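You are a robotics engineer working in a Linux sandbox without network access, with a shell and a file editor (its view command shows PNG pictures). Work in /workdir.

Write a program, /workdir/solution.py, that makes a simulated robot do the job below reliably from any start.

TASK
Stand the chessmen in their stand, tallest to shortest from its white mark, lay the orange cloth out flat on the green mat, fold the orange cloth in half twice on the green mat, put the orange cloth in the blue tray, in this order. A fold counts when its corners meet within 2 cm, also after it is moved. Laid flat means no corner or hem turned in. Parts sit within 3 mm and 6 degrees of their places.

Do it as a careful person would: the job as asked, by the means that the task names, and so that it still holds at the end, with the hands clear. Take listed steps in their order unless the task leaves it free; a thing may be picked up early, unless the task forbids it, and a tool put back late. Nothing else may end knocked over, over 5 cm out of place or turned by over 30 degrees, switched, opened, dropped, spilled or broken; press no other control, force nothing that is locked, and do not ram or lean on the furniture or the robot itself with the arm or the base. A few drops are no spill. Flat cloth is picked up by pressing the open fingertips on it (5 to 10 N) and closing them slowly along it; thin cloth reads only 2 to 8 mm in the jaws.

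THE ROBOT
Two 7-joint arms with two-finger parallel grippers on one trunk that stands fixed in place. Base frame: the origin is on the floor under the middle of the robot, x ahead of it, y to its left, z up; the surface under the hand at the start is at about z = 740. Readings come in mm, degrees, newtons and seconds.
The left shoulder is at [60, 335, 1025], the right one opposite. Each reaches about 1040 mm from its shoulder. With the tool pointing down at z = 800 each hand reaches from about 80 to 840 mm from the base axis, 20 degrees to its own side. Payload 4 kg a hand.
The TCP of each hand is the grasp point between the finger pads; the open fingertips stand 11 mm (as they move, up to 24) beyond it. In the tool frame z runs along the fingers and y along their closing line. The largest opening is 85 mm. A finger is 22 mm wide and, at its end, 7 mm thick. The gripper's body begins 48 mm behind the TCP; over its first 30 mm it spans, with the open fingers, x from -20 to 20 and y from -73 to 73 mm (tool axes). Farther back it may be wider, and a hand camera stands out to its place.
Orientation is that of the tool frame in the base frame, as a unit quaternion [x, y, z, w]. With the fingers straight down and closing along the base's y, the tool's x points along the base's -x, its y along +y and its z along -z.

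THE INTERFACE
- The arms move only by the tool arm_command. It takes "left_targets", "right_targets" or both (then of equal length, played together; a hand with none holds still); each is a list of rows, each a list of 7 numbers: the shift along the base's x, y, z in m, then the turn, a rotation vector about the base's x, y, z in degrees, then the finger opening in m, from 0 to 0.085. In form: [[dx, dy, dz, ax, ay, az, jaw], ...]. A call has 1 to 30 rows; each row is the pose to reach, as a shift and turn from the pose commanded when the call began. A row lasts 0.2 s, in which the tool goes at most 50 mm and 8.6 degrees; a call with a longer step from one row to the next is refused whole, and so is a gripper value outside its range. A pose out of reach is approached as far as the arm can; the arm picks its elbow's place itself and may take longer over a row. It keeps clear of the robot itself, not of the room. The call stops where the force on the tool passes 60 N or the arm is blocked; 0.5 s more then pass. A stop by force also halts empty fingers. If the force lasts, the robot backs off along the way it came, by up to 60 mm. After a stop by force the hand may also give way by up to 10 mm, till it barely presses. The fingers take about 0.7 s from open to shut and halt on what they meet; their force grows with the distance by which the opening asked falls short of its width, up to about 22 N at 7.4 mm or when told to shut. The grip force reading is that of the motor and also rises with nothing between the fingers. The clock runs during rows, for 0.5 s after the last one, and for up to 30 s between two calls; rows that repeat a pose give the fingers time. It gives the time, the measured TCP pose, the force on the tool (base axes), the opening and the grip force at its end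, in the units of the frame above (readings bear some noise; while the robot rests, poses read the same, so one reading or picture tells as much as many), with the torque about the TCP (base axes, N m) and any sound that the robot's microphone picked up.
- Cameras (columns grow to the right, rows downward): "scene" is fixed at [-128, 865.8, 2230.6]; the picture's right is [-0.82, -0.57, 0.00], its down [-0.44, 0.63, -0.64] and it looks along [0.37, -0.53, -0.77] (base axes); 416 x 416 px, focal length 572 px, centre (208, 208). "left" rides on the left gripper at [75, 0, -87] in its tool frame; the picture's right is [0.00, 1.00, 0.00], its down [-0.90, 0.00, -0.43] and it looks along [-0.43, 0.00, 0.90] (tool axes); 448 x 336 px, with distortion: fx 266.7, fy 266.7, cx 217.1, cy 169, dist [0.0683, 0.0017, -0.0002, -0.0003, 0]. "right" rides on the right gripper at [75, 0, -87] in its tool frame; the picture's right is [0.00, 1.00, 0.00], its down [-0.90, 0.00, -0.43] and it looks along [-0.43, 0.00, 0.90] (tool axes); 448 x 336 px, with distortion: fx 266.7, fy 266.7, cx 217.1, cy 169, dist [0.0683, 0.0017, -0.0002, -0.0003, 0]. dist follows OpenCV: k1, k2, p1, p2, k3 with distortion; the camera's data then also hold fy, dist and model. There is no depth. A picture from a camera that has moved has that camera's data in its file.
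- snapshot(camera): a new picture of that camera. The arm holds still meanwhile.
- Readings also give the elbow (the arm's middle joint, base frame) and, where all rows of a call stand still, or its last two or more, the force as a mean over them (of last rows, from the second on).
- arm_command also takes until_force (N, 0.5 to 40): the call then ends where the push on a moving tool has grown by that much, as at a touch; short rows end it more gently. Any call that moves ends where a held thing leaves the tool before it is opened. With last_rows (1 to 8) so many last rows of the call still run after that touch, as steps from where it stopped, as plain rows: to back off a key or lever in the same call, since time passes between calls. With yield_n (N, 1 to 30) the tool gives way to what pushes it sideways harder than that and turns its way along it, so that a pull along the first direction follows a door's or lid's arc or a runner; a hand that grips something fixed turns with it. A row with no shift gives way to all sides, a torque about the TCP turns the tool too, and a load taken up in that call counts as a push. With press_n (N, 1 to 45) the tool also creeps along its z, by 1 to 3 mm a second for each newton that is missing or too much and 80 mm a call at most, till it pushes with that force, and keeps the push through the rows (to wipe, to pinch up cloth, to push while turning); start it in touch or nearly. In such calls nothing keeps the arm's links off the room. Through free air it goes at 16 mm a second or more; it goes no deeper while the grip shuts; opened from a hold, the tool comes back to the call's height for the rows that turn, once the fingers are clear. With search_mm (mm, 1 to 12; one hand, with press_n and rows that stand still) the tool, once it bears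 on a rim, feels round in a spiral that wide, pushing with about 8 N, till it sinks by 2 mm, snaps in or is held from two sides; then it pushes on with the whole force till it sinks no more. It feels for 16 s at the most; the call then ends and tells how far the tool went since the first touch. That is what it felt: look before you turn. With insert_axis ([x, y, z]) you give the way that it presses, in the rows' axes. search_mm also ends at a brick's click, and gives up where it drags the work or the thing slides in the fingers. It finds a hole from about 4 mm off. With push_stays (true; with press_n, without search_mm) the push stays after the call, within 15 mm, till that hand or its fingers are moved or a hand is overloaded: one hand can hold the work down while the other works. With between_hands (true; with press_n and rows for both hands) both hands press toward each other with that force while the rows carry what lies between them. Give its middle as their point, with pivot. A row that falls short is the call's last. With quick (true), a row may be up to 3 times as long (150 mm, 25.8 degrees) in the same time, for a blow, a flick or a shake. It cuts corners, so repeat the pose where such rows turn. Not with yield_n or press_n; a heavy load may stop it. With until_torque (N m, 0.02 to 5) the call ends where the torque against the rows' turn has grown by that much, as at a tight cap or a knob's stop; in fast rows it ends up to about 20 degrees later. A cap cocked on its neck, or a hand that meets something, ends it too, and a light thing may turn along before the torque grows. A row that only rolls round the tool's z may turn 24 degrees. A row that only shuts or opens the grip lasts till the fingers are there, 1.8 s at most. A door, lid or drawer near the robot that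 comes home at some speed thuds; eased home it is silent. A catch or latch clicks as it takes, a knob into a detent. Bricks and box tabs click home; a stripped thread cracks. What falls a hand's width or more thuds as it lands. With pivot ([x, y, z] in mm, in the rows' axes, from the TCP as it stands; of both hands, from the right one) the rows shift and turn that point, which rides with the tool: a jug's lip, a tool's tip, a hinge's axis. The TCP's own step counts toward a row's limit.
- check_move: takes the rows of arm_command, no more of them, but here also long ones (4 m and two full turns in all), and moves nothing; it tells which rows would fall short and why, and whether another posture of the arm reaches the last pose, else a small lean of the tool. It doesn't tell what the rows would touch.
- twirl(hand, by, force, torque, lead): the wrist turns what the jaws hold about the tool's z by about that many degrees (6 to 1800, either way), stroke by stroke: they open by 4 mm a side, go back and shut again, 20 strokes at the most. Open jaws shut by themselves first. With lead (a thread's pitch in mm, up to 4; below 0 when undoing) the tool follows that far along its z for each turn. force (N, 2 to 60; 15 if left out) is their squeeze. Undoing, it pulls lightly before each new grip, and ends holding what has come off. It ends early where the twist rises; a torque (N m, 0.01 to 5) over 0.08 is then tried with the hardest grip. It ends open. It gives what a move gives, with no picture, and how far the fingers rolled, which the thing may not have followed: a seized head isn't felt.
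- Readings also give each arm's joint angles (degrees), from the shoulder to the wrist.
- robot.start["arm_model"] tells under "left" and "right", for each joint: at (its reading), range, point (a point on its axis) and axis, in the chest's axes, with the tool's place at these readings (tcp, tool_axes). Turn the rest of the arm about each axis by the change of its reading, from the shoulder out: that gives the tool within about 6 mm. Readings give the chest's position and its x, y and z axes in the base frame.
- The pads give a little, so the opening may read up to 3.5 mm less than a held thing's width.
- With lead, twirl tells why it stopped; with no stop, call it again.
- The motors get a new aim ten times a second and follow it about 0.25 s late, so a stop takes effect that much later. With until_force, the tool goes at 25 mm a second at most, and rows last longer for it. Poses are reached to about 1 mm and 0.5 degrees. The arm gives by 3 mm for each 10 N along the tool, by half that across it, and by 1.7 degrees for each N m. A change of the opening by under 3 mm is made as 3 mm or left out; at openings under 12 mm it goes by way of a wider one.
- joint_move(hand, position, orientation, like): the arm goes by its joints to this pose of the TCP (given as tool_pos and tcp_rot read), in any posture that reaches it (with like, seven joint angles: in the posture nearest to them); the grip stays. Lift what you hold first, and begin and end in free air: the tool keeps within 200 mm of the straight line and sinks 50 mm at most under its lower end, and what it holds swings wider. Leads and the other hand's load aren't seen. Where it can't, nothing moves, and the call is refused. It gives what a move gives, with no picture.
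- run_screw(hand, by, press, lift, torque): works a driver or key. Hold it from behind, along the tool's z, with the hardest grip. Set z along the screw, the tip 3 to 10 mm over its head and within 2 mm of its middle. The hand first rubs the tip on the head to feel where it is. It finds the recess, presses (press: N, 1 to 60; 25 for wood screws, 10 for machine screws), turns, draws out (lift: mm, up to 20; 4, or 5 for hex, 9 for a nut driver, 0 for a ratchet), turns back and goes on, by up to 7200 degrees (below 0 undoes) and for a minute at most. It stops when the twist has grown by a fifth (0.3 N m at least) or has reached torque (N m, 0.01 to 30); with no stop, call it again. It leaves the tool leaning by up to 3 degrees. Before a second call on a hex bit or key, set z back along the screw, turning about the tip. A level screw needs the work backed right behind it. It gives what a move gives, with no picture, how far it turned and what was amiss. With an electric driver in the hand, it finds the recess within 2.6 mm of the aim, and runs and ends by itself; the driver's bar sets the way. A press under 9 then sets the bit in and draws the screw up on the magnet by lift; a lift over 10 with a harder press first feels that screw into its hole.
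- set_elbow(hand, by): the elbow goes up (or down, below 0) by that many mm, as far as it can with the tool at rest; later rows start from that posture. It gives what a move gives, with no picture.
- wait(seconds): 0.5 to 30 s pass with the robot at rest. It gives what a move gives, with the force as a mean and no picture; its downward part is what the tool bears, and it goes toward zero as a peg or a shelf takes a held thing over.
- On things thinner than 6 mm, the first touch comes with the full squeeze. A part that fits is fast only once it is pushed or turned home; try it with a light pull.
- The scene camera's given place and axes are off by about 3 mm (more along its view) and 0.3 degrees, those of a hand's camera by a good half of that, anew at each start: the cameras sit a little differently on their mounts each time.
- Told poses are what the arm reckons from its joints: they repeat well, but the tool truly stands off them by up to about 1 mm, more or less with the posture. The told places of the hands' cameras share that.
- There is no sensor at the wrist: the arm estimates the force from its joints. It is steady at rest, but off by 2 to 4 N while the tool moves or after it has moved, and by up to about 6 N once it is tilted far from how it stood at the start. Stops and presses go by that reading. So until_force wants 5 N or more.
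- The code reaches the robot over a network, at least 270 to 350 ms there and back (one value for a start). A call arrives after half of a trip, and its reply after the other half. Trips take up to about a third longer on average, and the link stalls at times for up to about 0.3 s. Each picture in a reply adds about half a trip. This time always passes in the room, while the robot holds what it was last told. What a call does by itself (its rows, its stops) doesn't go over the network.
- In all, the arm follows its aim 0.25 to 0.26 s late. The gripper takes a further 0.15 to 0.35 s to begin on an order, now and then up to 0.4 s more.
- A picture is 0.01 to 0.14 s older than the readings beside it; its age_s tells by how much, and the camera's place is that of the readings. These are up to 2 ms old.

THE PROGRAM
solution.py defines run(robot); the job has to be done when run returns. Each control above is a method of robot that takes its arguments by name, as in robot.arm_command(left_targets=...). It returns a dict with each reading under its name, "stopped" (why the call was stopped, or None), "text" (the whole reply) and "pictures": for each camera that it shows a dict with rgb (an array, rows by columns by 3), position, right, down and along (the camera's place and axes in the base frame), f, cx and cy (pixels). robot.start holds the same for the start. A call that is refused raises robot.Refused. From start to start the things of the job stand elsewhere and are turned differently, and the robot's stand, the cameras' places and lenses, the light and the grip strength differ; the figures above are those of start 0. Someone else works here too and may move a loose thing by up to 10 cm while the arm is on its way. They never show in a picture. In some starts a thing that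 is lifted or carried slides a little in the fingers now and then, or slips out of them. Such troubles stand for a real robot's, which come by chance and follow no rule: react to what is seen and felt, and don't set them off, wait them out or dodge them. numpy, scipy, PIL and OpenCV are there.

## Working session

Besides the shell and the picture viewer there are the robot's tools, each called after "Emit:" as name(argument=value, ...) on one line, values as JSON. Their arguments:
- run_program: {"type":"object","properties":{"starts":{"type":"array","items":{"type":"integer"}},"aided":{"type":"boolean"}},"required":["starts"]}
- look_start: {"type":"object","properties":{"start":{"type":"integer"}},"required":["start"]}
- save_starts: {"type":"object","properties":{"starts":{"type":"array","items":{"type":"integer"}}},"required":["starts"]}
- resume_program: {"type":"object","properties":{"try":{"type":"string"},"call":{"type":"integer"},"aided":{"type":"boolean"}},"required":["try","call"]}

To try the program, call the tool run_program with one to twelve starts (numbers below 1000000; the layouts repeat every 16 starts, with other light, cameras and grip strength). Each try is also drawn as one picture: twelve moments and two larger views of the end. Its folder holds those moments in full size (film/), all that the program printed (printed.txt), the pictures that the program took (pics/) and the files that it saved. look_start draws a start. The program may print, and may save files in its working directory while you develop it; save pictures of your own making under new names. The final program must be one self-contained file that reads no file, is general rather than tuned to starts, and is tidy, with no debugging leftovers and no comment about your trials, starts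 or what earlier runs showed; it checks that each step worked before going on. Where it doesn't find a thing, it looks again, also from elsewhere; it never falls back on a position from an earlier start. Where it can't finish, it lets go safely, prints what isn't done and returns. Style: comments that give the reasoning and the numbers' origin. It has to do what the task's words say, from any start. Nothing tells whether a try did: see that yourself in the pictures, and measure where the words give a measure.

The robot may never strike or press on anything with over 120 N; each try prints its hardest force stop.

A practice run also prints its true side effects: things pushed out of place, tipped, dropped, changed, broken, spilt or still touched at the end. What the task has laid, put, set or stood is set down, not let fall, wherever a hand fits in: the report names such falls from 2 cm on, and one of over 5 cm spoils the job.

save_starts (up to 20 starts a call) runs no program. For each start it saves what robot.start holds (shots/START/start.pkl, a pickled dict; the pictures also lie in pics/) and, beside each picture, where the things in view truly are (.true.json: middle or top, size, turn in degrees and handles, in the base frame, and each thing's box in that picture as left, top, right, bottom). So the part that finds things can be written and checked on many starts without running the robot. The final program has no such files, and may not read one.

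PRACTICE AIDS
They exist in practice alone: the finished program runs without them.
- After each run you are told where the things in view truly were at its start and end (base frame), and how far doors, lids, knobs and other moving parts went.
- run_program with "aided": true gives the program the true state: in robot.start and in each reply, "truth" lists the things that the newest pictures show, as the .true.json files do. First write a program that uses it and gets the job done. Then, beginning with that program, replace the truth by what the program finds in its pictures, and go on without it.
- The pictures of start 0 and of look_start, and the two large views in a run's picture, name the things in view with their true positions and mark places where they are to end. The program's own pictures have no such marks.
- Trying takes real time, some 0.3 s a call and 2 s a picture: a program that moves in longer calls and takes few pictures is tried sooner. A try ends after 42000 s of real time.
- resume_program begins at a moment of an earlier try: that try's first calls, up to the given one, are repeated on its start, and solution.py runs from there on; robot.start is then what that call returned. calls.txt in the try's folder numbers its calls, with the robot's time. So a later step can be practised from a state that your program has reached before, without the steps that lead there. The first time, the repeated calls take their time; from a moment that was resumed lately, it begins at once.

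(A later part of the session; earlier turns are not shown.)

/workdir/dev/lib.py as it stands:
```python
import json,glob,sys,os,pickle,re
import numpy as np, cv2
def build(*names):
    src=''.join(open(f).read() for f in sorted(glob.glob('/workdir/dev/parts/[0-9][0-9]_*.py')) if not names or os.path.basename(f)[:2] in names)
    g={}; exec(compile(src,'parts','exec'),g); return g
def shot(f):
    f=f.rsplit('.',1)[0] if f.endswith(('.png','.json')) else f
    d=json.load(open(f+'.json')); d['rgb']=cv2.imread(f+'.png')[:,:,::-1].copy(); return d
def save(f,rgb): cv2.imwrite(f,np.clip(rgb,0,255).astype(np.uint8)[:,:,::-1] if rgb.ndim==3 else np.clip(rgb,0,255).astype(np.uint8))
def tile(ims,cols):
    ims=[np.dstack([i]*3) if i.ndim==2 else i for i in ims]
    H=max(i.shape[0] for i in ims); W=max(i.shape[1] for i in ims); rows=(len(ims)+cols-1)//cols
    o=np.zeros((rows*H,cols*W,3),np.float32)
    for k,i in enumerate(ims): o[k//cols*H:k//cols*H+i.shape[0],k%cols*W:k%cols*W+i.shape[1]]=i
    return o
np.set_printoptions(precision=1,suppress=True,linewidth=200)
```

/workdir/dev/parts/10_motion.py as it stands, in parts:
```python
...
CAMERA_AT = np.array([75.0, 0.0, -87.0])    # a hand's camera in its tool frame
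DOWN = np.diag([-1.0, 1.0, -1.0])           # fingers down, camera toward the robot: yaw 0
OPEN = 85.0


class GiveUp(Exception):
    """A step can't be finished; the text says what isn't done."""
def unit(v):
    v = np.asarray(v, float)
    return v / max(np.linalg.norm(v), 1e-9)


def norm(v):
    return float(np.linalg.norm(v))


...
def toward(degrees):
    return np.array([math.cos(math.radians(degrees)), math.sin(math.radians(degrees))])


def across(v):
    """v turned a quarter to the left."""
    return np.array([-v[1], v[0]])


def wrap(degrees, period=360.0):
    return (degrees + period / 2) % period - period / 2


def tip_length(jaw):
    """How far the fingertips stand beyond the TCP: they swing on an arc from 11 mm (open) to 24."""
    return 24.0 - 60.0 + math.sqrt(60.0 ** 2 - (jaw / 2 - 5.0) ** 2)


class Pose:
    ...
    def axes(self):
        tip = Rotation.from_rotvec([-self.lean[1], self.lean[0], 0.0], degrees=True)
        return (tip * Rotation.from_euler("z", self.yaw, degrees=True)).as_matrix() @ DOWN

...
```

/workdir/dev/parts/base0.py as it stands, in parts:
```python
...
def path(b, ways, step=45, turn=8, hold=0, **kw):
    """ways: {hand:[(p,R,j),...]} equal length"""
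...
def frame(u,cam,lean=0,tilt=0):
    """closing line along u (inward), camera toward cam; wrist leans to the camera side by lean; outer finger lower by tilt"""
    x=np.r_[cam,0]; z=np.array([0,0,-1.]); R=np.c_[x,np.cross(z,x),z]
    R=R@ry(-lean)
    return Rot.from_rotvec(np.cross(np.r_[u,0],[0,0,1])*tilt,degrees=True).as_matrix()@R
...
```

```bash
cd /workdir && cat > dev/parts/20_camera.py <<'EOF'


# ---- Pictures

class Picture:
    """A hand camera's picture, white balanced, with the geometry that links its pixels to the base frame."""

    def __init__(self, shot, jaw, gains=(1.0, 1.0, 1.0)):
        self.rgb = np.asarray(shot["rgb"], np.float32) * np.float32(gains)
        self.position = np.array(shot["position"], float)
        self.axes = np.array([shot["right"], shot["down"], shot["along"]], float).T
        self.focus = np.array([shot["f"], shot.get("fy", shot["f"])], float)
        self.centre = np.array([shot["cx"], shot["cy"]], float)
        self.dist = np.array(shot.get("dist", np.zeros(5)), float)
        self.free = self.past_fingers(jaw)
        self.soft = cv2.GaussianBlur(self.rgb, (0, 0), 0.7)        # takes the grain out of colour ratios

    def past_fingers(self, jaw):
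        """1 where the gripper doesn't hide the view. The outline is the finger's, its links' and the body's."""
        free = np.ones(self.rgb.shape[:2], np.uint8)
        tip, half = tip_length(jaw), jaw / 2
        for side in (-1, 1):
            finger = [(13, half - 2, tip + 3), (13, half + 11, tip + 3), (13, half - 2, tip - 40),
                      (15, half + 24, tip - 36)]
            links = [(15, half - 2, tip - 34), (21, half + 28, tip - 28), (21, 12, -55), (21, 75, -46), (21, 75, -55)]
            for part in (finger, links):
                points = np.array([(sign * x, side * y, z) for x, y, z in part for sign in (-1, 1)])
                outline = self.project((points - CAMERA_AT) @ CAMERA_AXES)
                cv2.fillConvexPoly(free, cv2.convexHull(np.round(outline).astype(np.int32)), 0)
        free[[0, -1], :], free[:, [0, -1]] = 0, 0
        return free.astype(np.float32)

    def project(self, local):
        depth = np.maximum(local[..., 2], 1e-3)
        x, y = np.clip(local[..., 0] / depth, -2.0, 2.0), np.clip(local[..., 1] / depth, -2.0, 2.0)
        k1, k2, p1, p2, k3 = self.dist
        r2 = np.minimum(x * x + y * y, 1.5)         # the lens model holds only as far as the picture goes
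        radial = 1.0 + r2 * (k1 + r2 * (k2 + r2 * k3))
        bent = np.stack([x * radial + 2 * p1 * x * y + p2 * (r2 + 2 * x * x),
                         y * radial + 2 * p2 * x * y + p1 * (r2 + 2 * y * y)], axis=-1)
        return np.where(local[..., 2:] > 1.0, bent * self.focus + self.centre, -1e4)

    def pixels(self, points):
        """Columns and rows of points (..., 3); far off the picture for those behind the camera."""
        return self.project((np.asarray(points, float) - self.position) @ self.axes)

    def rays(self, pixels):
        lens = np.array([[self.focus[0], 0, self.centre[0]], [0, self.focus[1], self.centre[1]], [0, 0, 1]])
        flat = cv2.undistortPoints(np.asarray(pixels, float).reshape(-1, 1, 2), lens, self.dist).reshape(-1, 2)
        return (np.column_stack([flat, np.ones(len(flat))]) @ self.axes.T).reshape(np.shape(pixels)[:-1] + (3,))

    def sample(self, points, *images):
        """Images of this picture's size, read at points (rows, columns, 3); 0 off the picture."""
        at = self.pixels(points).astype(np.float32)
        return [cv2.remap(np.asarray(image, np.float32), at, None, cv2.INTER_LINEAR) for image in images]


def white_balance(shots):
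    """Gains that turn the bare table, the commonest near-grey in wide views, to a grey of 130."""
    colours = np.concatenate([cv2.blur(np.asarray(shot["rgb"], np.float32), (5, 5))[:190:3, ::3].reshape(-1, 3)
                              for shot in shots]) + 1.0
    colours = colours[colours.min(axis=1) > 45]
    tint = np.log(colours[:, [0, 2]] / colours[:, [1]])
    counts, reds, blues = np.histogram2d(*tint.T, bins=40, range=[[-0.4, 0.4]] * 2)
    red, blue = np.unravel_index(np.argmax(ndimage.gaussian_filter(counts, 1.0)), counts.shape)
    grey = np.abs(tint - [reds[red] + 0.01, blues[blue] + 0.01]).max(axis=1) < 0.05
    return 130.0 / np.median(colours[grey], axis=0)


def ramp(value, low, high):
    return np.clip((value - low) / (high - low), 0.0, 1.0)


# How much a white balanced colour is that of a thing, from 0 to 1. Each ramp lies midway between the thing's
# own ratio and its neighbours'; the 12 added below keeps the grain of dark places out.

def brass(rgb):
    r, g, b = np.moveaxis(rgb, -1, 0)
    return ramp((np.minimum(r, g) - b) / (np.maximum(r, g) + 12), 0.17, 0.37)


def walnut(rgb):
    r, g, b = np.moveaxis(rgb, -1, 0)
    return ramp((r - g) / (r + 12), 0.04, 0.14) * (1 - ramp(r, 125, 160)) * (1 - ramp((g - b) / (r + 12), 0.22, 0.32))


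def green(rgb):
    r, g, b = np.moveaxis(rgb, -1, 0)
    return ramp((g - np.maximum(r, b)) / (g + 12), 0.08, 0.2) * (1 - ramp(r, 90, 110))


def blue(rgb):
    r, g, b = np.moveaxis(rgb, -1, 0)
    return ramp((b - np.maximum(r, g)) / (b + 12), 0.12, 0.26)


def orange(rgb):
    r, g, b = np.moveaxis(rgb, -1, 0)
    return ramp((r - g) / (r + 12), 0.27, 0.4) * ramp((r - b) / (r + 12), 0.45, 0.6)


class Grid:
    """A map of the table seen from above; its rows go along x and its columns along y."""

    def __init__(self, low, high, step):
        self.low, self.step = np.array(low, float), float(step)
        self.xy = np.moveaxis(np.mgrid[low[0]:high[0]:step, low[1]:high[1]:step], 0, -1).astype(float)

    def at(self, z):
        return np.concatenate([self.xy, np.full(self.xy.shape[:2] + (1,), float(z))], axis=-1)

    def place(self, cells):
        return self.low + np.asarray(cells, float) * self.step

    def mean(self, pictures, colour, z):
        """That colour's share at the height z, over the pictures that see each place."""
        total, seen = 0.0, 1e-3
        for picture in pictures:
            share, free = picture.sample(self.at(z), colour(picture.soft), picture.free)
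            total, seen = total + share * free, seen + free
        return np.float32(total / seen)
EOF
sed -i 's|^DOWN = np.diag.*|CAMERA_AXES = np.array([[0.0, 1.0, 0.0], [-0.903, 0.0, -0.43], [-0.43, 0.0, 0.903]]).T    # its right, down, along\n&|' dev/parts/10_motion.py
cat >> dev/lib.py <<'EOF'
def survey(run,G):
    out=pickle.load(open(glob.glob(f'/workdir/runs/{run}')[0]+'/survey.pkl','rb'))
    gains={h:G['white_balance']([o[2] for o in out if o[0]==h][:4]) for h in('left','right')}
    pics=[(o[0],G['Picture'](o[2],o[1],gains[o[0]])) for o in out]
    T={}
    for o in out:
        for t in o[3]: T[(t['name'],tuple(t.get('centre',t.get('top'))))]=t
    return pics,list(T.values()),gains
def up(im): return np.ascontiguousarray(im[::-1,::-1])
EOF
cd dev && cat > t1.py <<'EOF'
from lib import *
G=build(); globals().update(G)
ims=[]
for s in range(16,24):
    pics,T,gains=survey(f'027_start{s}',G); print(s,gains)
    for k in (2,3,7):
        P=pics[k][1]
        ims.append(P.rgb*(0.6+0.4*P.free[...,None])+40*(1-P.free[...,None]))
        c=np.dstack([orange(P.soft)+brass(P.soft)+0.5*walnut(P.soft),green(P.soft)*0.6+brass(P.soft)+0.4*orange(P.soft),blue(P.soft)+0.5*walnut(P.soft)])*255
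        ims.append(c)
ims=[cv2.resize(i,None,fx=0.62,fy=0.62,interpolation=cv2.INTER_AREA) for i in ims]
save('v.png',tile(ims,6))
EOF
python3 t1.py
```

```text
16 {'left': array([1.1, 1.1, 1.2], dtype=float32), 'right': array([1.2, 1.2, 1.3], dtype=float32)}
17 {'left': array([1. , 1.1, 1.2], dtype=float32), 'right': array([2. , 1.5, 2.1], dtype=float32)}
18 {'left': array([1.2, 1.2, 1.2], dtype=float32), 'right': array([1.1, 1.1, 1.1], dtype=float32)}
19 {'left': array([1.1, 1.1, 1.2], dtype=float32), 'right': array([1.1, 1.1, 1.1], dtype=float32)}
20 {'left': array([1.1, 1.1, 1. ], dtype=float32), 'right': array([1.2, 1.2, 1.2], dtype=float32)}
21 {'left': array([1.2, 1.3, 1.2], dtype=float32), 'right': array([1.1, 1.1, 1.1], dtype=float32)}
22 {'left': array([1.1, 1.1, 1.1], dtype=float32), 'right': array([1.1, 1.2, 1.2], dtype=float32)}
23 {'left': array([0.8, 0.9, 0.9], dtype=float32), 'right': array([0.8, 0.8, 0.8], dtype=float32)}
```

View /workdir/dev/v.png

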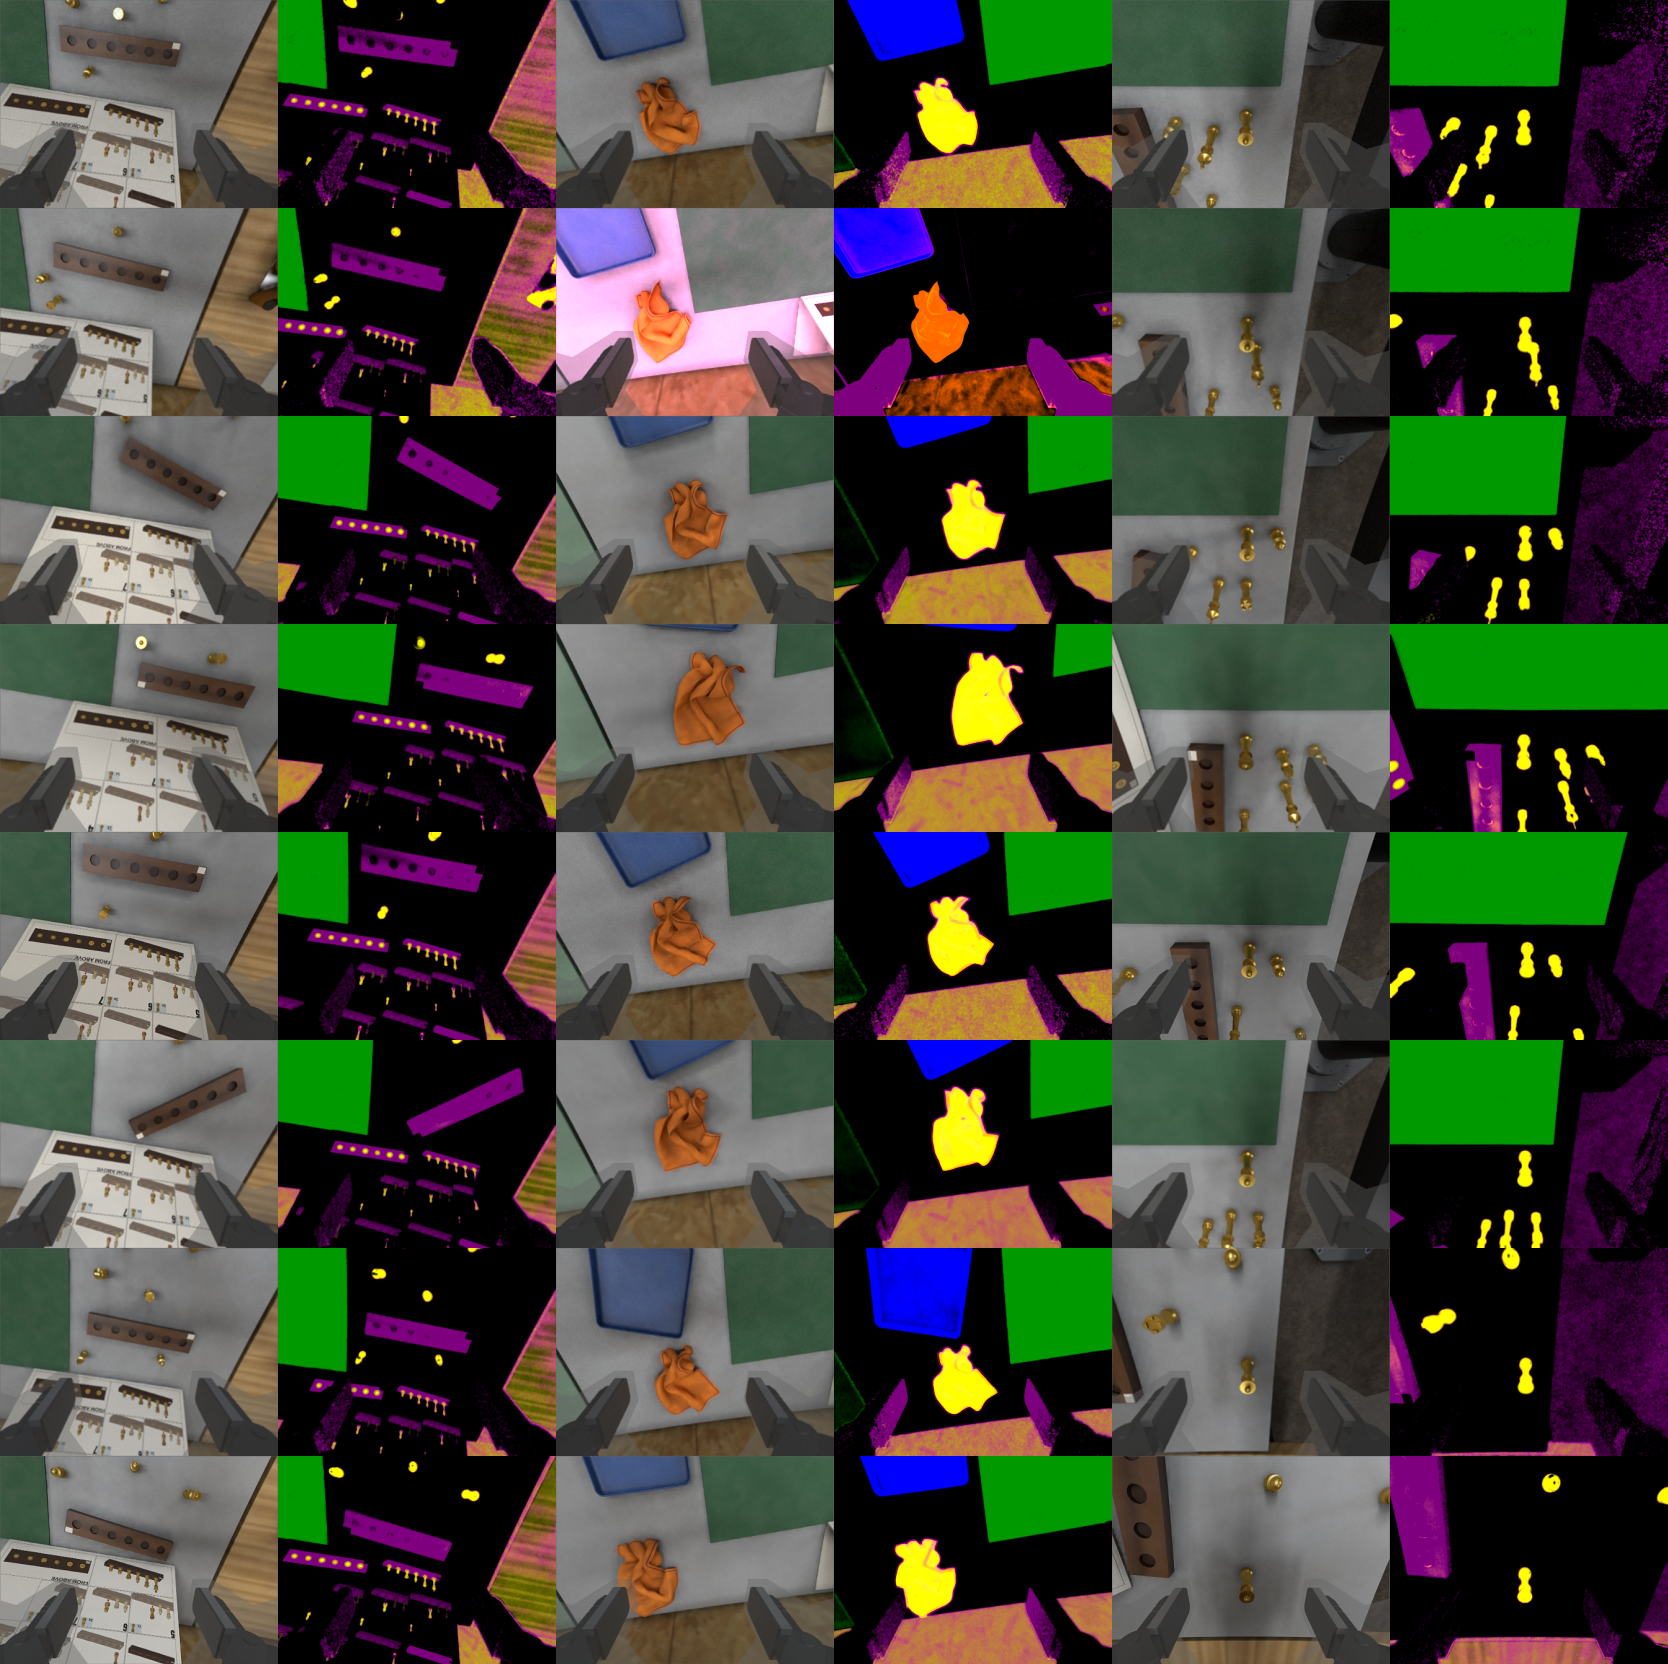

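```bash
cd /workdir && python3 - <<'EOF'
p='dev/parts/20_camera.py'; s=open(p).read()
s=s.replace("""    colours = colours[colours.min(axis=1) > 45]
""","""    # The gripper and the floor are dark, and no colour cast is as green as the mat.
    colours = colours[(colours.min(axis=1) > 45) & (colours[:, 1] < 1.14 * colours[:, [0, 2]].max(axis=1))]
""")
s+='''

def climb(score, start, steps, halvings=3):
    """The values near start with the best score, and that score: steps along each, halved when none helps."""
    best, steps = np.array(start, float), np.array(steps, float)
    top = score(best)
    for _ in range(halvings + 1):
        for _ in range(12):
            tried = [best + sign * step for step in np.diag(steps) for sign in (-1, 1)]
            scores = [score(values) for values in tried]
            if max(scores) <= top:
                break
            best, top = tried[int(np.argmax(scores))], max(scores)
        steps /= 2
    return best, top


class Frame:
    """A middle and a turn on the table."""

    def __init__(self, middle, turn):
        self.middle, self.turn = np.array(middle, float), float(turn)

    def out(self, local):
        """From the frame's axes to the base frame; a height stays as it is."""
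        local, u = np.asarray(local, float), toward(self.turn)
        xy = self.middle + local[..., :1] * u + local[..., 1:2] * across(u)
        return np.concatenate([xy, local[..., 2:]], axis=-1)

    def within(self, xy):
        u = toward(self.turn)
        return (np.asarray(xy, float)[..., :2] - self.middle) @ np.array([u, across(u)]).T


def find_rectangle(share, grid, size, turns):
    """Where a map best shows a rectangle of that size with nothing alike around it, and how well (up to 1)."""
    half = math.ceil((norm(size) / 2 + 30) / grid.step)
    offsets = np.moveaxis(np.mgrid[-half:half + 1, -half:half + 1], 0, -1) * grid.step
    best = (None, -1.0)
    for turn in turns:
        beyond = (np.abs(Frame((0, 0), turn).within(offsets)) - np.array(size) / 2).max(axis=-1)
        inner, outer = 1 - ramp(beyond, -4, 1), ramp(beyond, -1, 4) * (beyond < 16)
        match = cv2.filter2D(share, -1, np.float32(inner / inner.sum() - outer / outer.sum()),
                             borderType=cv2.BORDER_CONSTANT)
        cell = np.unravel_index(np.argmax(match), match.shape)
        if match[cell] > best[1]:
            best = (Frame(grid.place(cell), turn), float(match[cell]))
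    return best
'''
open(p,'w').write(s)
EOF
cat > dev/parts/30_chess_sight.py <<'EOF'


# ---- The chessmen and their stand (mm, measured on the set)

STAND_SIZE, STAND_HEIGHT = (260.0, 52.0), 20.0
HOLES, HOLE_RADIUS, HOLE_DEPTH = (np.arange(6) - 2.5) * 42.0, 10.3, 8.0
MARK_AT = (121.0, 18.0)                     # the white mark lies in a corner of the top
FOOT = [(0, 10), (8.5, 10), (11, 8), (13, 8.5)]
PROFILES = {                                # (height, radius) from the foot up
    "king": FOOT + [(18, 6), (47, 4.5), (48.5, 8), (51, 5), (65, 8.7), (68, 3), (71, 2), (76, 3), (80, 1.7)],
    "queen": FOOT + [(18, 6), (43, 4.5), (45, 8), (47, 5), (62, 9), (62.5, 2), (65.5, 3.5), (69, 1)],
    "bishop": FOOT + [(18, 6), (35, 4.2), (37, 8.3), (39, 4), (45, 7), (50, 5.7), (57, 2), (60, 1)],
    "rook": FOOT + [(18, 6), (33, 5.5), (38, 9.2), (50, 9.2)],
    "pawn": FOOT + [(19, 6), (24, 4), (27, 8.3), (29.5, 3), (32, 5.9), (35, 6.7), (39, 5.4), (42, 1.5)],
}
ROW = ("king", "queen", "bishop", "rook", "pawn", "pawn")       # tallest to shortest
UP = np.array([0.0, 0.0, 1.0])


def height(kind):
    return PROFILES[kind][-1][0]


def stand_match(stand, pictures):
    """How sharply the pictures show the stand's outline and the rims of its holes, if it lies so."""
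    top, total, count = TABLE + STAND_HEIGHT, 0.0, 0.0
    turns = np.array([toward(angle) for angle in range(0, 360, 20)])
    rims = (np.column_stack([HOLES, 0 * HOLES])[:, None] + turns * HOLE_RADIUS).reshape(-1, 2)
    rim_ways = np.tile(turns, (len(HOLES), 1))
    for picture in pictures:
        camera, edges, edge_ways = stand.within(picture.position), [], []
        for way, half, half_along in [((s, 0), STAND_SIZE[0] / 2, STAND_SIZE[1] / 2) for s in (-1, 1)] + \
                                     [((0, s), STAND_SIZE[1] / 2, STAND_SIZE[0] / 2) for s in (-1, 1)]:
            # A side that faces the camera shows its wall, so the outline is that wall's foot.
            z = TABLE if camera @ way > half else top
            for t in np.arange(4 - half_along, half_along - 3, 4.0):
                edges.append((*(np.array(way) * half + across(way) * t), z))
                edge_ways.append(way)
        # Wood is redder than the holes' felt even in a sheen, and has less blue than the table.
        for points, ways, weights in ((np.column_stack([rims, np.full(len(rims), top)]), rim_ways, (1.0, 0.0, -0.55)),
                                      (np.array(edges), np.array(edge_ways), (0.0, 0.3, 0.7))):
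            step = np.column_stack([ways, np.zeros(len(ways))]) * 1.2
            rgb, free = picture.sample(stand.out(np.array([points - step, points + step])), picture.soft, picture.free)
            level = np.log(np.maximum(rgb @ weights, 0.0) + 10.0)
            seen = free.min(axis=0) * (1 - brass(rgb).max(axis=0))
            total, count = total + (np.clip(level[1] - level[0], -0.2, 0.6) * seen).sum(), count + seen.sum()
    return total / (count + 20.0)


def fit_stand(stand, pictures):
    """The stand's frame near a guess, and how sharply it shows."""
    found, match = climb(lambda v: stand_match(Frame(v[:2], v[2]), pictures),
                         (*stand.middle, stand.turn), (1.6, 1.6, 0.8))
    return Frame(found[:2], found[2]), match


def find_stand(pictures):
    """The stand's frame with its first axis running away from the white mark, or None."""
    grid = Grid(*WORK_AREA, 3.0)
    rough, match = find_rectangle(grid.mean(pictures, walnut, TABLE + STAND_HEIGHT), grid, STAND_SIZE,
                                  np.arange(0.0, 180.0, 3.0))
    if match < 0.4:
        return None
    stand, match = fit_stand(rough, pictures)
    corners = np.array([[(end * MARK_AT[0] + t, side * MARK_AT[1], TABLE + STAND_HEIGHT) for t in (-3, 0, 3)]
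                        for end in (-1, 1) for side in (-1, 1)])
    light, seen = 0.0, 1e-3
    for picture in pictures:
        rgb, free = picture.sample(stand.out(corners), picture.soft, picture.free)
        light, seen = light + (rgb[..., 2] * free).sum(axis=1), seen + free.sum(axis=1)
    ends = (light / seen).reshape(2, 2).max(axis=1)
    if match < 0.1 or ends.max() < max(100.0, 1.4 * ends.min()):
        return None
    return Frame(stand.middle, stand.turn + 180.0 * np.argmax(ends))


class Man:
    """A chessman: its kind, the middle of its sole and the way from there to its top."""

    def __init__(self, kind, sole, axis=UP):
        self.kind, self.sole, self.axis = kind, np.array(sole, float), unit(axis)

    @property
    def xy(self):
        return self.sole[:2]

    @property
    def top(self):
        return self.sole + self.axis * height(self.kind)

    def outlines(self, picture):
        """The pixels of a ring at each height of its profile."""
        first = unit(np.cross(self.axis, (1.0, 0.3, 0.1)))
        ring = np.array([toward(angle) for angle in range(0, 360, 20)]) @ [first, np.cross(self.axis, first)]
        along, radius = np.array(PROFILES[self.kind]).T[:, :, None, None]
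        return picture.pixels(self.sole + along * self.axis + radius * ring)


class Evidence:
    """What one picture says about brass around a chessman: 1 for it, -1 against, 0 where the view is blocked."""
    ZOOM = 3

    def __init__(self, picture, man, others=()):
        self.picture = picture
        rings = Man("king", man.sole, man.axis).outlines(picture).reshape(-1, 2)
        size = np.array(picture.free.shape[::-1])
        self.low = np.clip(rings.min(axis=0) - 25, 0, size - 2).astype(int)
        high = np.clip(rings.max(axis=0) + 25, self.low + 2, size).astype(int)
        window = np.s_[self.low[1]:high[1], self.low[0]:high[0]]
        self.votes = cv2.resize((2 * brass(picture.soft[window]) - 1) * picture.free[window], None,
                                fx=self.ZOOM, fy=self.ZOOM)
        for other in others:
            self.votes[cv2.dilate(self.shape(other), np.ones((9, 9), np.uint8)) > 0] = 0

    def shape(self, man):
        mask = np.zeros(self.votes.shape, np.uint8)
        rings = np.round(((man.outlines(self.picture) - self.low + 0.5) * self.ZOOM - 0.5) * 16).astype(np.int32)
        for lower, upper in zip(rings, rings[1:]):
            cv2.fillConvexPoly(mask, cv2.convexHull(np.concatenate([lower, upper])), 1, shift=4)
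        return mask

    def votes_for(self, man):
        """The sum of the votes within its outline, and their number, in pixels."""
        votes = self.votes[self.shape(man) > 0]
        return np.array([votes.sum(), np.count_nonzero(votes)]) / self.ZOOM ** 2


def fit_man(man, evidence):
    """The chessman shifted to where the pictures show it, the votes for it, and their share (up to 1)."""
    def shifted(xy):
        return Man(man.kind, (*xy, man.sole[2]), man.axis)

    xy, votes = climb(lambda xy: sum(e.votes_for(shifted(xy))[0] for e in evidence), man.xy, (2.0, 2.0))
    return shifted(xy), votes, votes / (sum(e.votes_for(shifted(xy))[1] for e in evidence) + 30.0)


def find_standing(pictures):
    """Places on the table where every view shows an upright of brass on a ground that isn't; the clearest first.
    The men printed on the leaflet don't pass, since views from two sides disagree about them."""
    grid = Grid(*WORK_AREA, 2.0)
    ring = np.float32(np.abs(np.hypot(*np.mgrid[-11:12, -11:12]) - 9.5) < 1.5)
    worst, total, views = np.ones(grid.xy.shape[:2]), 0.0, 0.0
    for picture in pictures:
        share = brass(picture.soft)
        levels = np.array([picture.sample(grid.at(TABLE + z), share, picture.free) for z in (2, 8, 16, 26, 36)])
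        seen = levels[:, 1].min(axis=0) > 0.9
        upright = cv2.blur(levels[:, 0].mean(axis=0), (5, 5)) - cv2.filter2D(levels[0, 0], -1, ring / ring.sum())
        worst, total, views = np.where(seen, np.minimum(worst, upright), worst), total + upright * seen, views + seen
    score = np.where(views >= 2, (worst + total / np.maximum(views, 1)) / 2, 0.0)
    cells = np.argwhere((score > 0.4) & (score == ndimage.maximum_filter(score, 13)))
    return [grid.place(cell) for cell in sorted(cells, key=lambda cell: -score[tuple(cell)])]


def name_men(places, kinds, pictures):
    """One chessman of each of these kinds, each at the place whose outlines suit it best."""
    fits = []
    for place in places:
        others = [Man("queen", (*other, TABLE)) for other in places if other is not place]
        evidence = [Evidence(picture, Man("king", (*place, TABLE)), others) for picture in pictures]
        evidence = [e for e in evidence if e.votes_for(Man("rook", (*place, TABLE)))[1] > 40]
        fits.append({kind: fit_man(Man(kind, (*place, TABLE)), evidence) for kind in set(kinds)})
    _, chosen = optimize.linear_sum_assignment([[-fit[kind][1] for fit in fits] for kind in kinds])
    return [fits[index][kind][0] for index, kind in zip(chosen, kinds)], fits
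EOF
python3 - <<'EOF'
p='/workdir/dev/parts/10_motion.py'; s=open(p).read()
s=s.replace("OPEN = 85.0\n","""OPEN = 85.0
TABLE = 740.0
WORK_AREA = ((200.0, -640.0), (960.0, 620.0))               # what the hands reach of the table
""")
open(p,'w').write(s)
EOF
cd dev && cat > t1.py <<'EOF'
from lib import *
import time
G=build(); globals().update(G)
for d in sorted(glob.glob('/workdir/runs/%s_start*'%sys.argv[1])):
    pics,T,gains=survey(os.path.basename(d),G)
    L=[p for h,p in pics if h=='left']; t0=time.time()
    S=find_stand(L[:4]); ts=[t for t in T if 'stand' in t['name']][0]
    print(d[-2:],gains['right'],'stand',S and (S.middle-ts['centre'][:2],round(wrap(S.turn-ts['yaw']),1),round(stand_match(S,L[:4]),2)),'%.1f'%(time.time()-t0),end=' ')
    pl=find_standing(L[:4]); print(len(pl),'%.1f'%(time.time()-t0))
    men,fits=name_men(pl,ROW,L[:4]); 
    s=''
    for m in men:
        t=min([t for t in T if 'brass' in t['name']],key=lambda t:norm(m.xy-t['centre'][:2]))
        f=min(fits,key=lambda f:norm(f[m.kind][0].xy-m.xy)); v=sorted([x[1] for k,x in f.items() if k!=m.kind])
        s+=f" {m.kind}{'' if m.kind in t['name'] else ' WRONG'}{m.xy-t['centre'][:2]} {f[m.kind][2]:.2f} +{f[m.kind][1]-v[-1]:.0f}"
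    print('  ',s,'%.1f'%(time.time()-t0))
EOF
python3 t1.py 027
```

```text
16 [1.2 1.2 1.3] stand (array([ 0. , -0.8]), -0.2, np.float64(0.21)) 0.5 5 0.8
    king[ 0. -1.] 0.57 +-14 queen[ 0.8 -1.5] 0.48 +25 bishop[ 0.  -2.5] 0.47 +-11 rook WRONG[-2.  -1.8] 0.12 +-221 pawn[-0.2  0. ] 0.35 +108 1.4
17 [0.9 1.  1. ] stand (array([0. , 0.6]), 0.0, np.float64(0.23)) 0.4 9 0.7
    king[1.  0.5] 0.53 +-9 queen[0.5 0.8] 0.64 +27 bishop WRONG[1.5 1. ] 0.62 +56 rook WRONG[ -4.5 365.5] 0.61 +27 pawn WRONG[ 93. 358.] 0.74 +59 pawn WRONG[-31.  371.8] 0.82 +-27 1.5
18 [1.1 1.1 1.1] stand (array([-1.4, -1.4]), -0.3, np.float64(0.21)) 0.5 6 0.8
    king WRONG[-0.2 -1. ] 0.60 +-23 queen WRONG[-0.5 -1. ] 0.58 +24 bishop[-2.  -1.5] 0.49 +-5 rook[-1.5  0. ] 0.52 +-59 pawn[-0.8 -0.8] 0.44 +144 pawn[-0.8 -0.5] 0.49 +84 1.4
19 [1.1 1.1 1.1] stand (array([2.8, 1.2]), 0.2, np.float64(0.21)) 0.4 7 0.7
    king[3. 0.] 0.46 +0 queen[2.8 1.5] 0.19 +7 bishop[2.5 0.5] 0.38 +8 rook[2.8 0. ] 0.43 +-78 pawn[1.8 0.5] 0.38 +123 pawn[2. 1.] 0.39 +117 1.6
20 [1.2 1.2 1.2] stand (array([-1.8,  1.6]), 0.1, np.float64(0.25)) 0.5 6 0.8
    king[-2.5  1. ] 0.59 +4 queen[-3.   1.5] 0.64 +10 bishop[-2.2  0.2] 0.50 +55 rook[-1.2  1.5] 0.51 +-45 pawn[-2.5  0.8] 0.52 +66 pawn[-3.   0.8] 0.49 +74 1.2
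21 [1.1 1.1 1.1] stand (array([0.6, 0.2]), -0.3, np.float64(0.24)) 0.5 6 0.8
    king WRONG[ 0.5 -1.2] 0.55 +3 queen WRONG[-1.  0.] 0.57 +0 bishop[-1.   0.2] 0.41 +-1 rook[-1.  0.] 0.56 +14 pawn[-0.2  1.2] 0.45 +126 pawn[-1.2  1.2] 0.48 +110 1.4
22 [1.1 1.2 1.2] stand (array([ 0., -1.]), -0.6, np.float64(0.24)) 0.5 6 0.8
    king[-1.5 -0.5] 0.44 +-8 queen[-1.  0.] 0.46 +35 bishop[ 1.  -2.5] 0.39 +-5 rook[-0.2  0. ] 0.39 +-71 pawn[-0.2 -3. ] 0.28 +70 pawn[ 1.5 -1. ] 0.32 +148 1.3
23 [0.8 0.8 0.8] stand (array([0. , 1.4]), -0.2, np.float64(0.31)) 0.5 6 0.8
    king[0.5 1.5] 0.56 +6 queen[0.5 1. ] 0.62 +46 bishop[1.2 1.2] 0.54 +56 rook[0.2 1.2] 0.60 +20 pawn[0.2 1.8] 0.46 +100 pawn[0.5 2. ] 0.49 +146 1.3
```

```bash
cd /workdir/dev && cat > t2.py <<'EOF'
from lib import *
G=build(); globals().update(G)
ims=[]
for d in ['027_start16','027_start21']:
    pics,T,gains=survey(d,G)
    L=[p for h,p in pics if h=='left']
    for t in [t for t in T if 'brass' in t['name']][:5]:
        k=t['name'].split()[1]; m=Man(k,(*t['centre'][:2],TABLE)); row=[]
        for P in L:
            e=Evidence(P,m)
            if e.votes_for(m)[1]<40: continue
            f={kk:fit_man(Man(kk,m.sole),[e]) for kk in PROFILES}
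            mm=f[k][0]; sh=e.shape(mm)
            h,w=np.array(sh.shape)//3
            rgb=cv2.resize(P.rgb[e.low[1]:e.low[1]+h,e.low[0]:e.low[0]+w],None,fx=3,fy=3)*1.3
            rgb[...,2]=np.where(e.votes>0,0,rgb[...,2])
            rgb[(cv2.dilate(sh,np.ones((3,3),np.uint8))-sh)>0]=(255,0,0)
            c=np.argwhere(sh).mean(0).astype(int); rgb=np.pad(rgb,((90,90),(90,90),(0,0)))[c[0]:c[0]+180,c[1]:c[1]+180].copy()
            cv2.putText(rgb,k[0]+' '+' '.join('%d'%f[kk][1] for kk in PROFILES),(2,12),0,0.42,(0,255,255),1)
            row.append(rgb)
        ims+=(row+[np.zeros((180,180,3))]*5)[:5]
save('v.png',tile(ims,10))
EOF
python3 t2.py
```

```text
(no output)
```

View /workdir/dev/v.png

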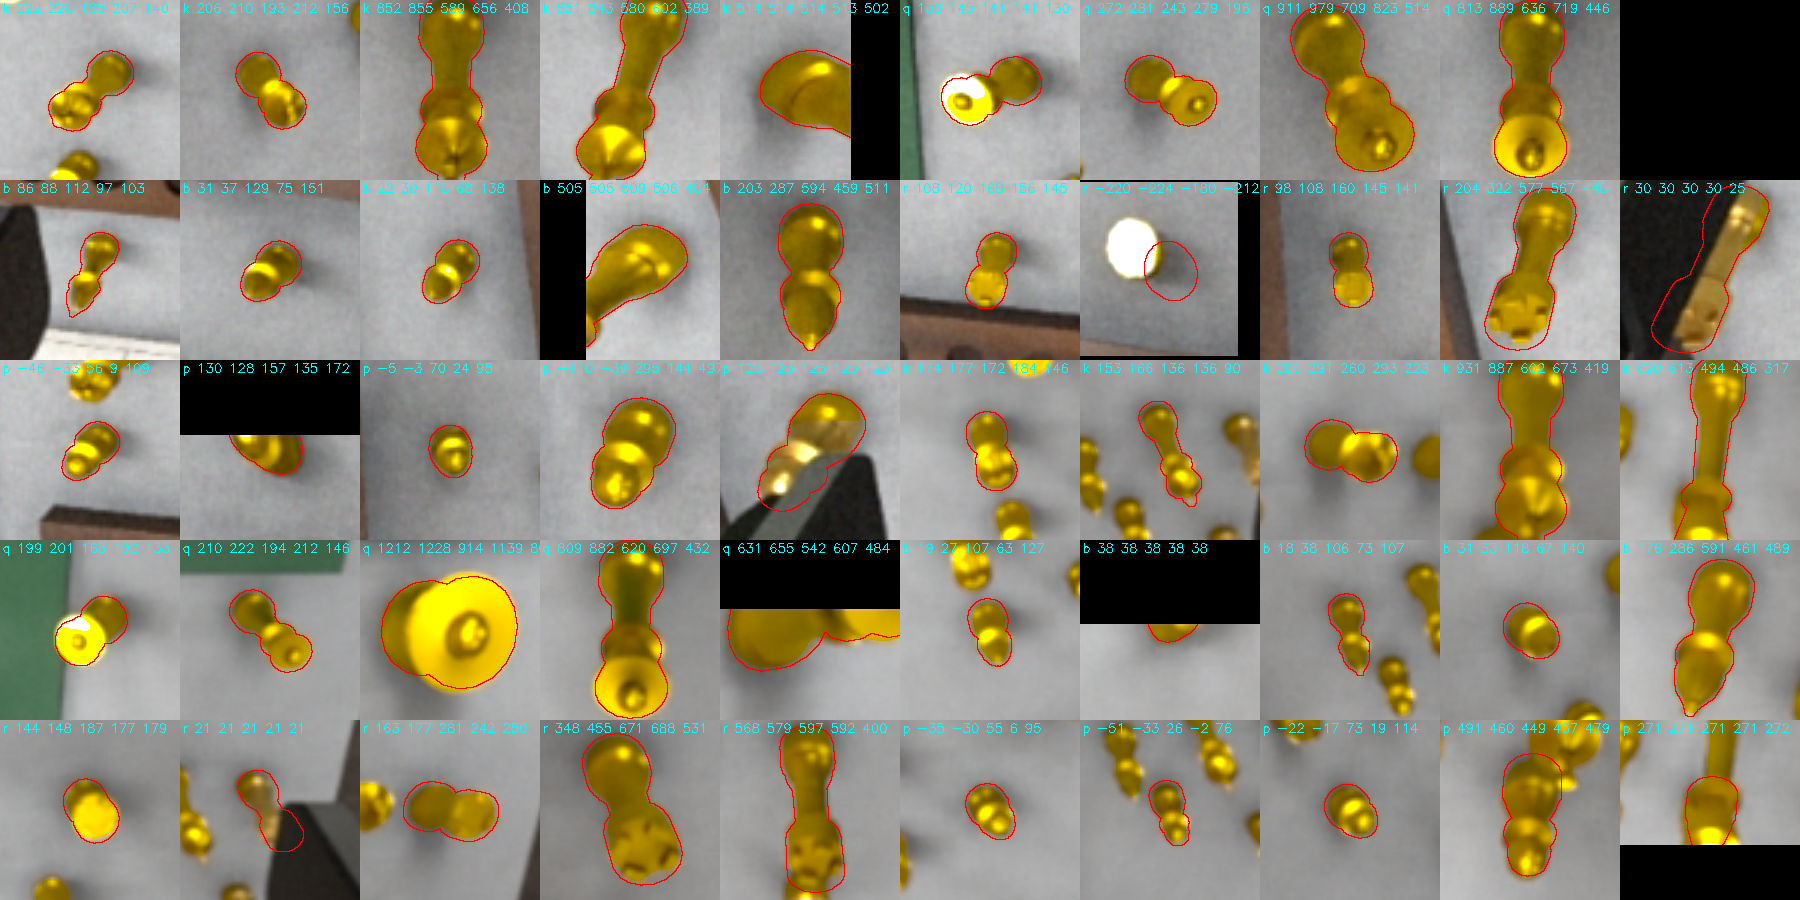

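```bash
cd /workdir/dev && python3 - <<'EOF'
p='parts/20_camera.py'; s=open(p).read()
s=s.replace("""    return ramp((np.minimum(r, g) - b) / (np.maximum(r, g) + 12), 0.17, 0.37)
""","""    glare = ramp(np.minimum(r, g), 195, 225)            # flat tops mirror the lamp; paper stays under 190
    return np.maximum(ramp((np.minimum(r, g) - b) / (np.maximum(r, g) + 12), 0.13, 0.33), glare)
""")
open(p,'w').write(s)
EOF
cat > t2.py <<'EOF'
from lib import *
G=build(); globals().update(G)
import collections
base={k:list(v) for k,v in PROFILES.items()}
data=[]
for d in sorted(glob.glob('/workdir/runs/027_start*')):
    pics,T,gains=survey(os.path.basename(d),G)
    L=[p for h,p in pics if h=='left']
    print(d[-2:],[int(np.percentile(P.soft[...,:2].min(-1)[(P.soft[...,2]>0.85*P.soft[...,0])],99.5)) for P in L], [int(P.rgb[...,1].max()) for P in L])
    men=[Man(t['name'].split()[1],(*t['centre'][:2],TABLE)) for t in T if 'brass' in t['name']]
    for m in men:
        for P in L[4:]:
            e=Evidence(P,m,[o for o in men if o is not m]); v=e.votes_for(m)
            if v[1]>0.93*e.shape(m).sum()/9 and v[1]>300 and e.shape(m)[[0,-1]].sum()+e.shape(m)[:,[0,-1]].sum()==0: data.append((m,e))
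print(len(data))
for dr in(0,0.25,0.5,0.75):
    for k in base: PROFILES[k]=[(z,max(r-dr,0.5)) for z,r in base[k]]
    res=collections.defaultdict(list)
    for m,e in data:
        f={kk:fit_man(Man(kk,m.sole),[e]) for kk in PROFILES}
        res[m.kind].append([f[kk][1]-f[m.kind][1] for kk in PROFILES]+[f[m.kind][1],f[m.kind][2]*100])
    print('dr',dr)
    for k,v in res.items(): v=np.array(v); print('  ',k,len(v),'max',v.max(0)[:5],'mean',v.mean(0),'minshare',v[:,-1].min().round())
EOF
python3 t2.py
```

```text
16 [200, 184, 184, 175, 158, 153, 191] [281, 259, 264, 266, 283, 285, 278]
17 [178, 190, 176, 185, 137, 146, 139] [238, 250, 233, 256, 203, 215, 246]
18 [233, 212, 240, 208, 133, 134, 133] [303, 219, 244, 259, 256, 269, 240]
19 [218, 203, 213, 195, 157, 201, 174] [278, 278, 278, 278, 278, 278, 272]
20 [178, 180, 199, 205, 167, 140, 174] [272, 266, 283, 283, 283, 255, 283]
21 [189, 206, 189, 186, 168, 154, 155] [295, 213, 225, 250, 275, 310, 232]
22 [177, 180, 185, 172, 143, 138, 178] [236, 246, 252, 271, 219, 256, 216]
23 [168, 191, 173, 161, 157, 153, 131] [217, 221, 221, 221, 221, 221, 209]
74
dr 0
   king 15 max [   0.    30.8 -222.  -165.1 -411.1] mean [   0.    -8.8 -303.7 -243.3 -491.1  962.9   80.5] minshare 71.0
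   queen 15 max [  -9.7    0.  -236.1  -76.2 -374.4] mean [ -59.1    0.  -297.6 -160.9 -479.2 1075.3   88.7] minshare 84.0
   bishop 14 max [-178.8 -183.1    0.  -105.6  -24.1] mean [-375.4 -304.1    0.  -132.1 -100.9  658.5   79.4] minshare 68.0
   rook 7 max [-330.1 -254.3  -20.     0.  -145.4] mean [-376.7 -272.8  -32.5    0.  -185.   743.3   72.1] minshare 68.0
   pawn 23 max [ -51.9  -73.4  -41.3 -128.4    0. ] mean [-571.6 -484.9 -203.2 -337.6    0.   591.9   77. ] minshare 66.0
dr 0.25
   king 15 max [   0.    22.4 -246.1 -197.3 -423.1] mean [   0.   -16.9 -320.8 -251.1 -497.8  971.7   84.6] minshare 77.0
   queen 15 max [  -4.3    0.  -248.6  -92.7 -387. ] mean [ -51.8    0.  -303.7 -165.2 -481.9 1064.4   91.4] minshare 88.0
   bishop 14 max [-186.2 -181.8    0.   -85.3  -49.7] mean [-360.5 -292.3    0.  -115.3 -116.9  667.4   83.8] minshare 74.0
   rook 7 max [-336.1 -261.6  -34.3    0.  -162.8] mean [-384.1 -280.6  -55.1    0.  -209.4  763.2   76.7] minshare 73.0
   pawn 23 max [ -62.3  -82.6  -24.8 -134.9    0. ] mean [-554.8 -472.6 -196.3 -326.     0.   603.4   81.7] minshare 71.0
dr 0.5
   king 15 max [   0.    11.4 -263.6 -195.2 -427.2] mean [   0.   -23.5 -327.4 -250.1 -494.9  968.7   88.1] minshare 81.0
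   queen 15 max [   0.4    0.  -250.1 -103.8 -390.4] mean [ -42.4    0.  -301.8 -159.2 -472.6 1043.3   93.4] minshare 90.0
   bishop 14 max [-186.2 -174.1    0.   -60.7  -71.1] mean [-342.8 -276.3    0.   -95.2 -126.8  668.    87.5] minshare 79.0
   rook 7 max [-337.6 -256.8  -47.8    0.  -175. ] mean [-379.5 -284.2  -74.1    0.  -226.1  773.8   80.8] minshare 77.0
   pawn 23 max [ -66.7  -89.    -2.6 -114.8    0. ] mean [-532.8 -455.3 -183.5 -306.4    0.   606.5   85.5] minshare 75.0
dr 0.75
   king 15 max [   0.    -2.8 -271.2 -179.3 -422.8] mean [   0.   -27.8 -323.8 -238.2 -482.3  954.    90.8] minshare 85.0
   queen 15 max [   5.1    0.  -243.6 -107.3 -385. ] mean [ -31.6    0.  -291.5 -148.3 -456.  1014.2   94.7] minshare 93.0
   bishop 14 max [-181.4 -162.1    0.   -37.8  -85.6] mean [-316.5 -254.8    0.   -71.3 -130.9  660.2   90.2] minshare 83.0
   rook 7 max [-338.6 -255.3  -59.3    0.  -185.3] mean [-375.5 -284.3  -91.     0.  -236.6  776.6   84.2] minshare 81.0
   pawn 23 max [-71.3 -94.3  20.3 -72.2   0. ] mean [-481.5 -434.  -167.3 -283.4    0.   601.6   88.5] minshare 79.0
```

```bash
cd /workdir/dev && python3 - <<'EOF'
p='parts/20_camera.py'; s=open(p).read()
s=s.replace("""    glare = ramp(np.minimum(r, g), 195, 225)            # flat tops mirror the lamp; paper stays under 190
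    return np.maximum(ramp((np.minimum(r, g) - b) / (np.maximum(r, g) + 12), 0.13, 0.33), glare)
""","""    return ramp((np.minimum(r, g) - b) / (np.maximum(r, g) + 12), 0.13, 0.33)
""")
s=s.replace("""        self.soft = cv2.GaussianBlur(self.rgb, (0, 0), 0.7)        # takes the grain out of colour ratios
""","""        self.soft = cv2.GaussianBlur(self.rgb, (0, 0), 0.7)        # takes the grain out of colour ratios
        glare = ramp((self.soft / np.float32(gains))[..., :2].min(axis=-1), 228, 245)
        self.brass = np.maximum(brass(self.soft), glare)            # only brass mirrors the lamp so brightly
""")
open(p,'w').write(s)
p='parts/30_chess_sight.py'; s=open(p).read()
s=s.replace("brass(picture.soft[window])","picture.brass[window]").replace("""        share = brass(picture.soft)
        levels = np.array([picture.sample(grid.at(TABLE + z), share, picture.free) for z in (2, 8, 16, 26, 36)])""","""        levels = np.array([picture.sample(grid.at(TABLE + z), picture.brass, picture.free) for z in (2, 8, 16, 26, 36)])""")
open(p,'w').write(s)
EOF
cat > t3.py <<'EOF'
exec(open('t2.py').read().split("for dr in")[0].replace("    print(d[-2:]","    (d[-2:]"))
for k in base: PROFILES[k]=[(z,max(r-0.4,0.5)) for z,r in base[k]]
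for k in base:
    D=[(m,e) for m,e in data if m.kind==k][:12]
    for it in range(2):
        D=[(fit_man(m,[e])[0],e) for m,e in D]
        def sc(): return sum(e.votes_for(m)[0] for m,e in D)
        top=sc()
        for i in range(len(PROFILES[k])):
            for j in (0,1):
                if i==0 and j==0: continue
                if j==0 and i==len(PROFILES[k])-1: continue
                for d in (0.5,-0.5,0.25,-0.25):
                    old=PROFILES[k][i]; n=list(old); n[j]+=d*(2 if j==0 else 1); PROFILES[k][i]=tuple(n); v=sc()
                    if v>top+len(D)*0.7: top=v
                    else: PROFILES[k][i]=old
    print(k,[(round(z,1),round(r,1)) for z,r in PROFILES[k]],top/len(D))
EOF
python3 t3.py
```

```text
74
king [(0, 9.1), (8.5, 9.6), (11, 7.6), (13, 8.1), (18, 5.6), (47, 4.1), (48.5, 8.1), (51, 5.1), (65, 8.5), (68, 2.6), (71, 1.6), (76, 2.1), (80, 1.3)] 990.7120225694443
queen [(0, 9.3), (8.5, 9.8), (11, 7.6), (13, 8.1), (18, 5.6), (43, 4.6), (44.0, 8.3), (47, 5.6), (62.5, 9.3), (62.5, 1.6), (65.5, 3.1), (69, 0.6)] 1126.6032624421298
bishop [(0, 9.3), (8.5, 9.6), (11, 7.6), (13, 8.1), (18, 5.6), (35, 3.8), (36.0, 8.4), (39, 3.6), (45, 6.6), (50, 5.3), (57, 1.6), (60, 0.6)] 664.3660346137152
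rook [(0, 8.6), (8.5, 9.6), (11, 7.6), (13, 8.1), (18, 5.6), (33, 5.1), (38, 8.8), (50, 8.3)] 783.4498387896826
pawn [(0, 9.1), (8.5, 9.6), (11, 7.6), (13, 8.1), (19, 5.6), (24, 3.6), (26.0, 8.4), (29.5, 2.6), (32, 5.5), (35, 6.3), (38.0, 5.0), (42, 1.1)] 621.9994009512442
```

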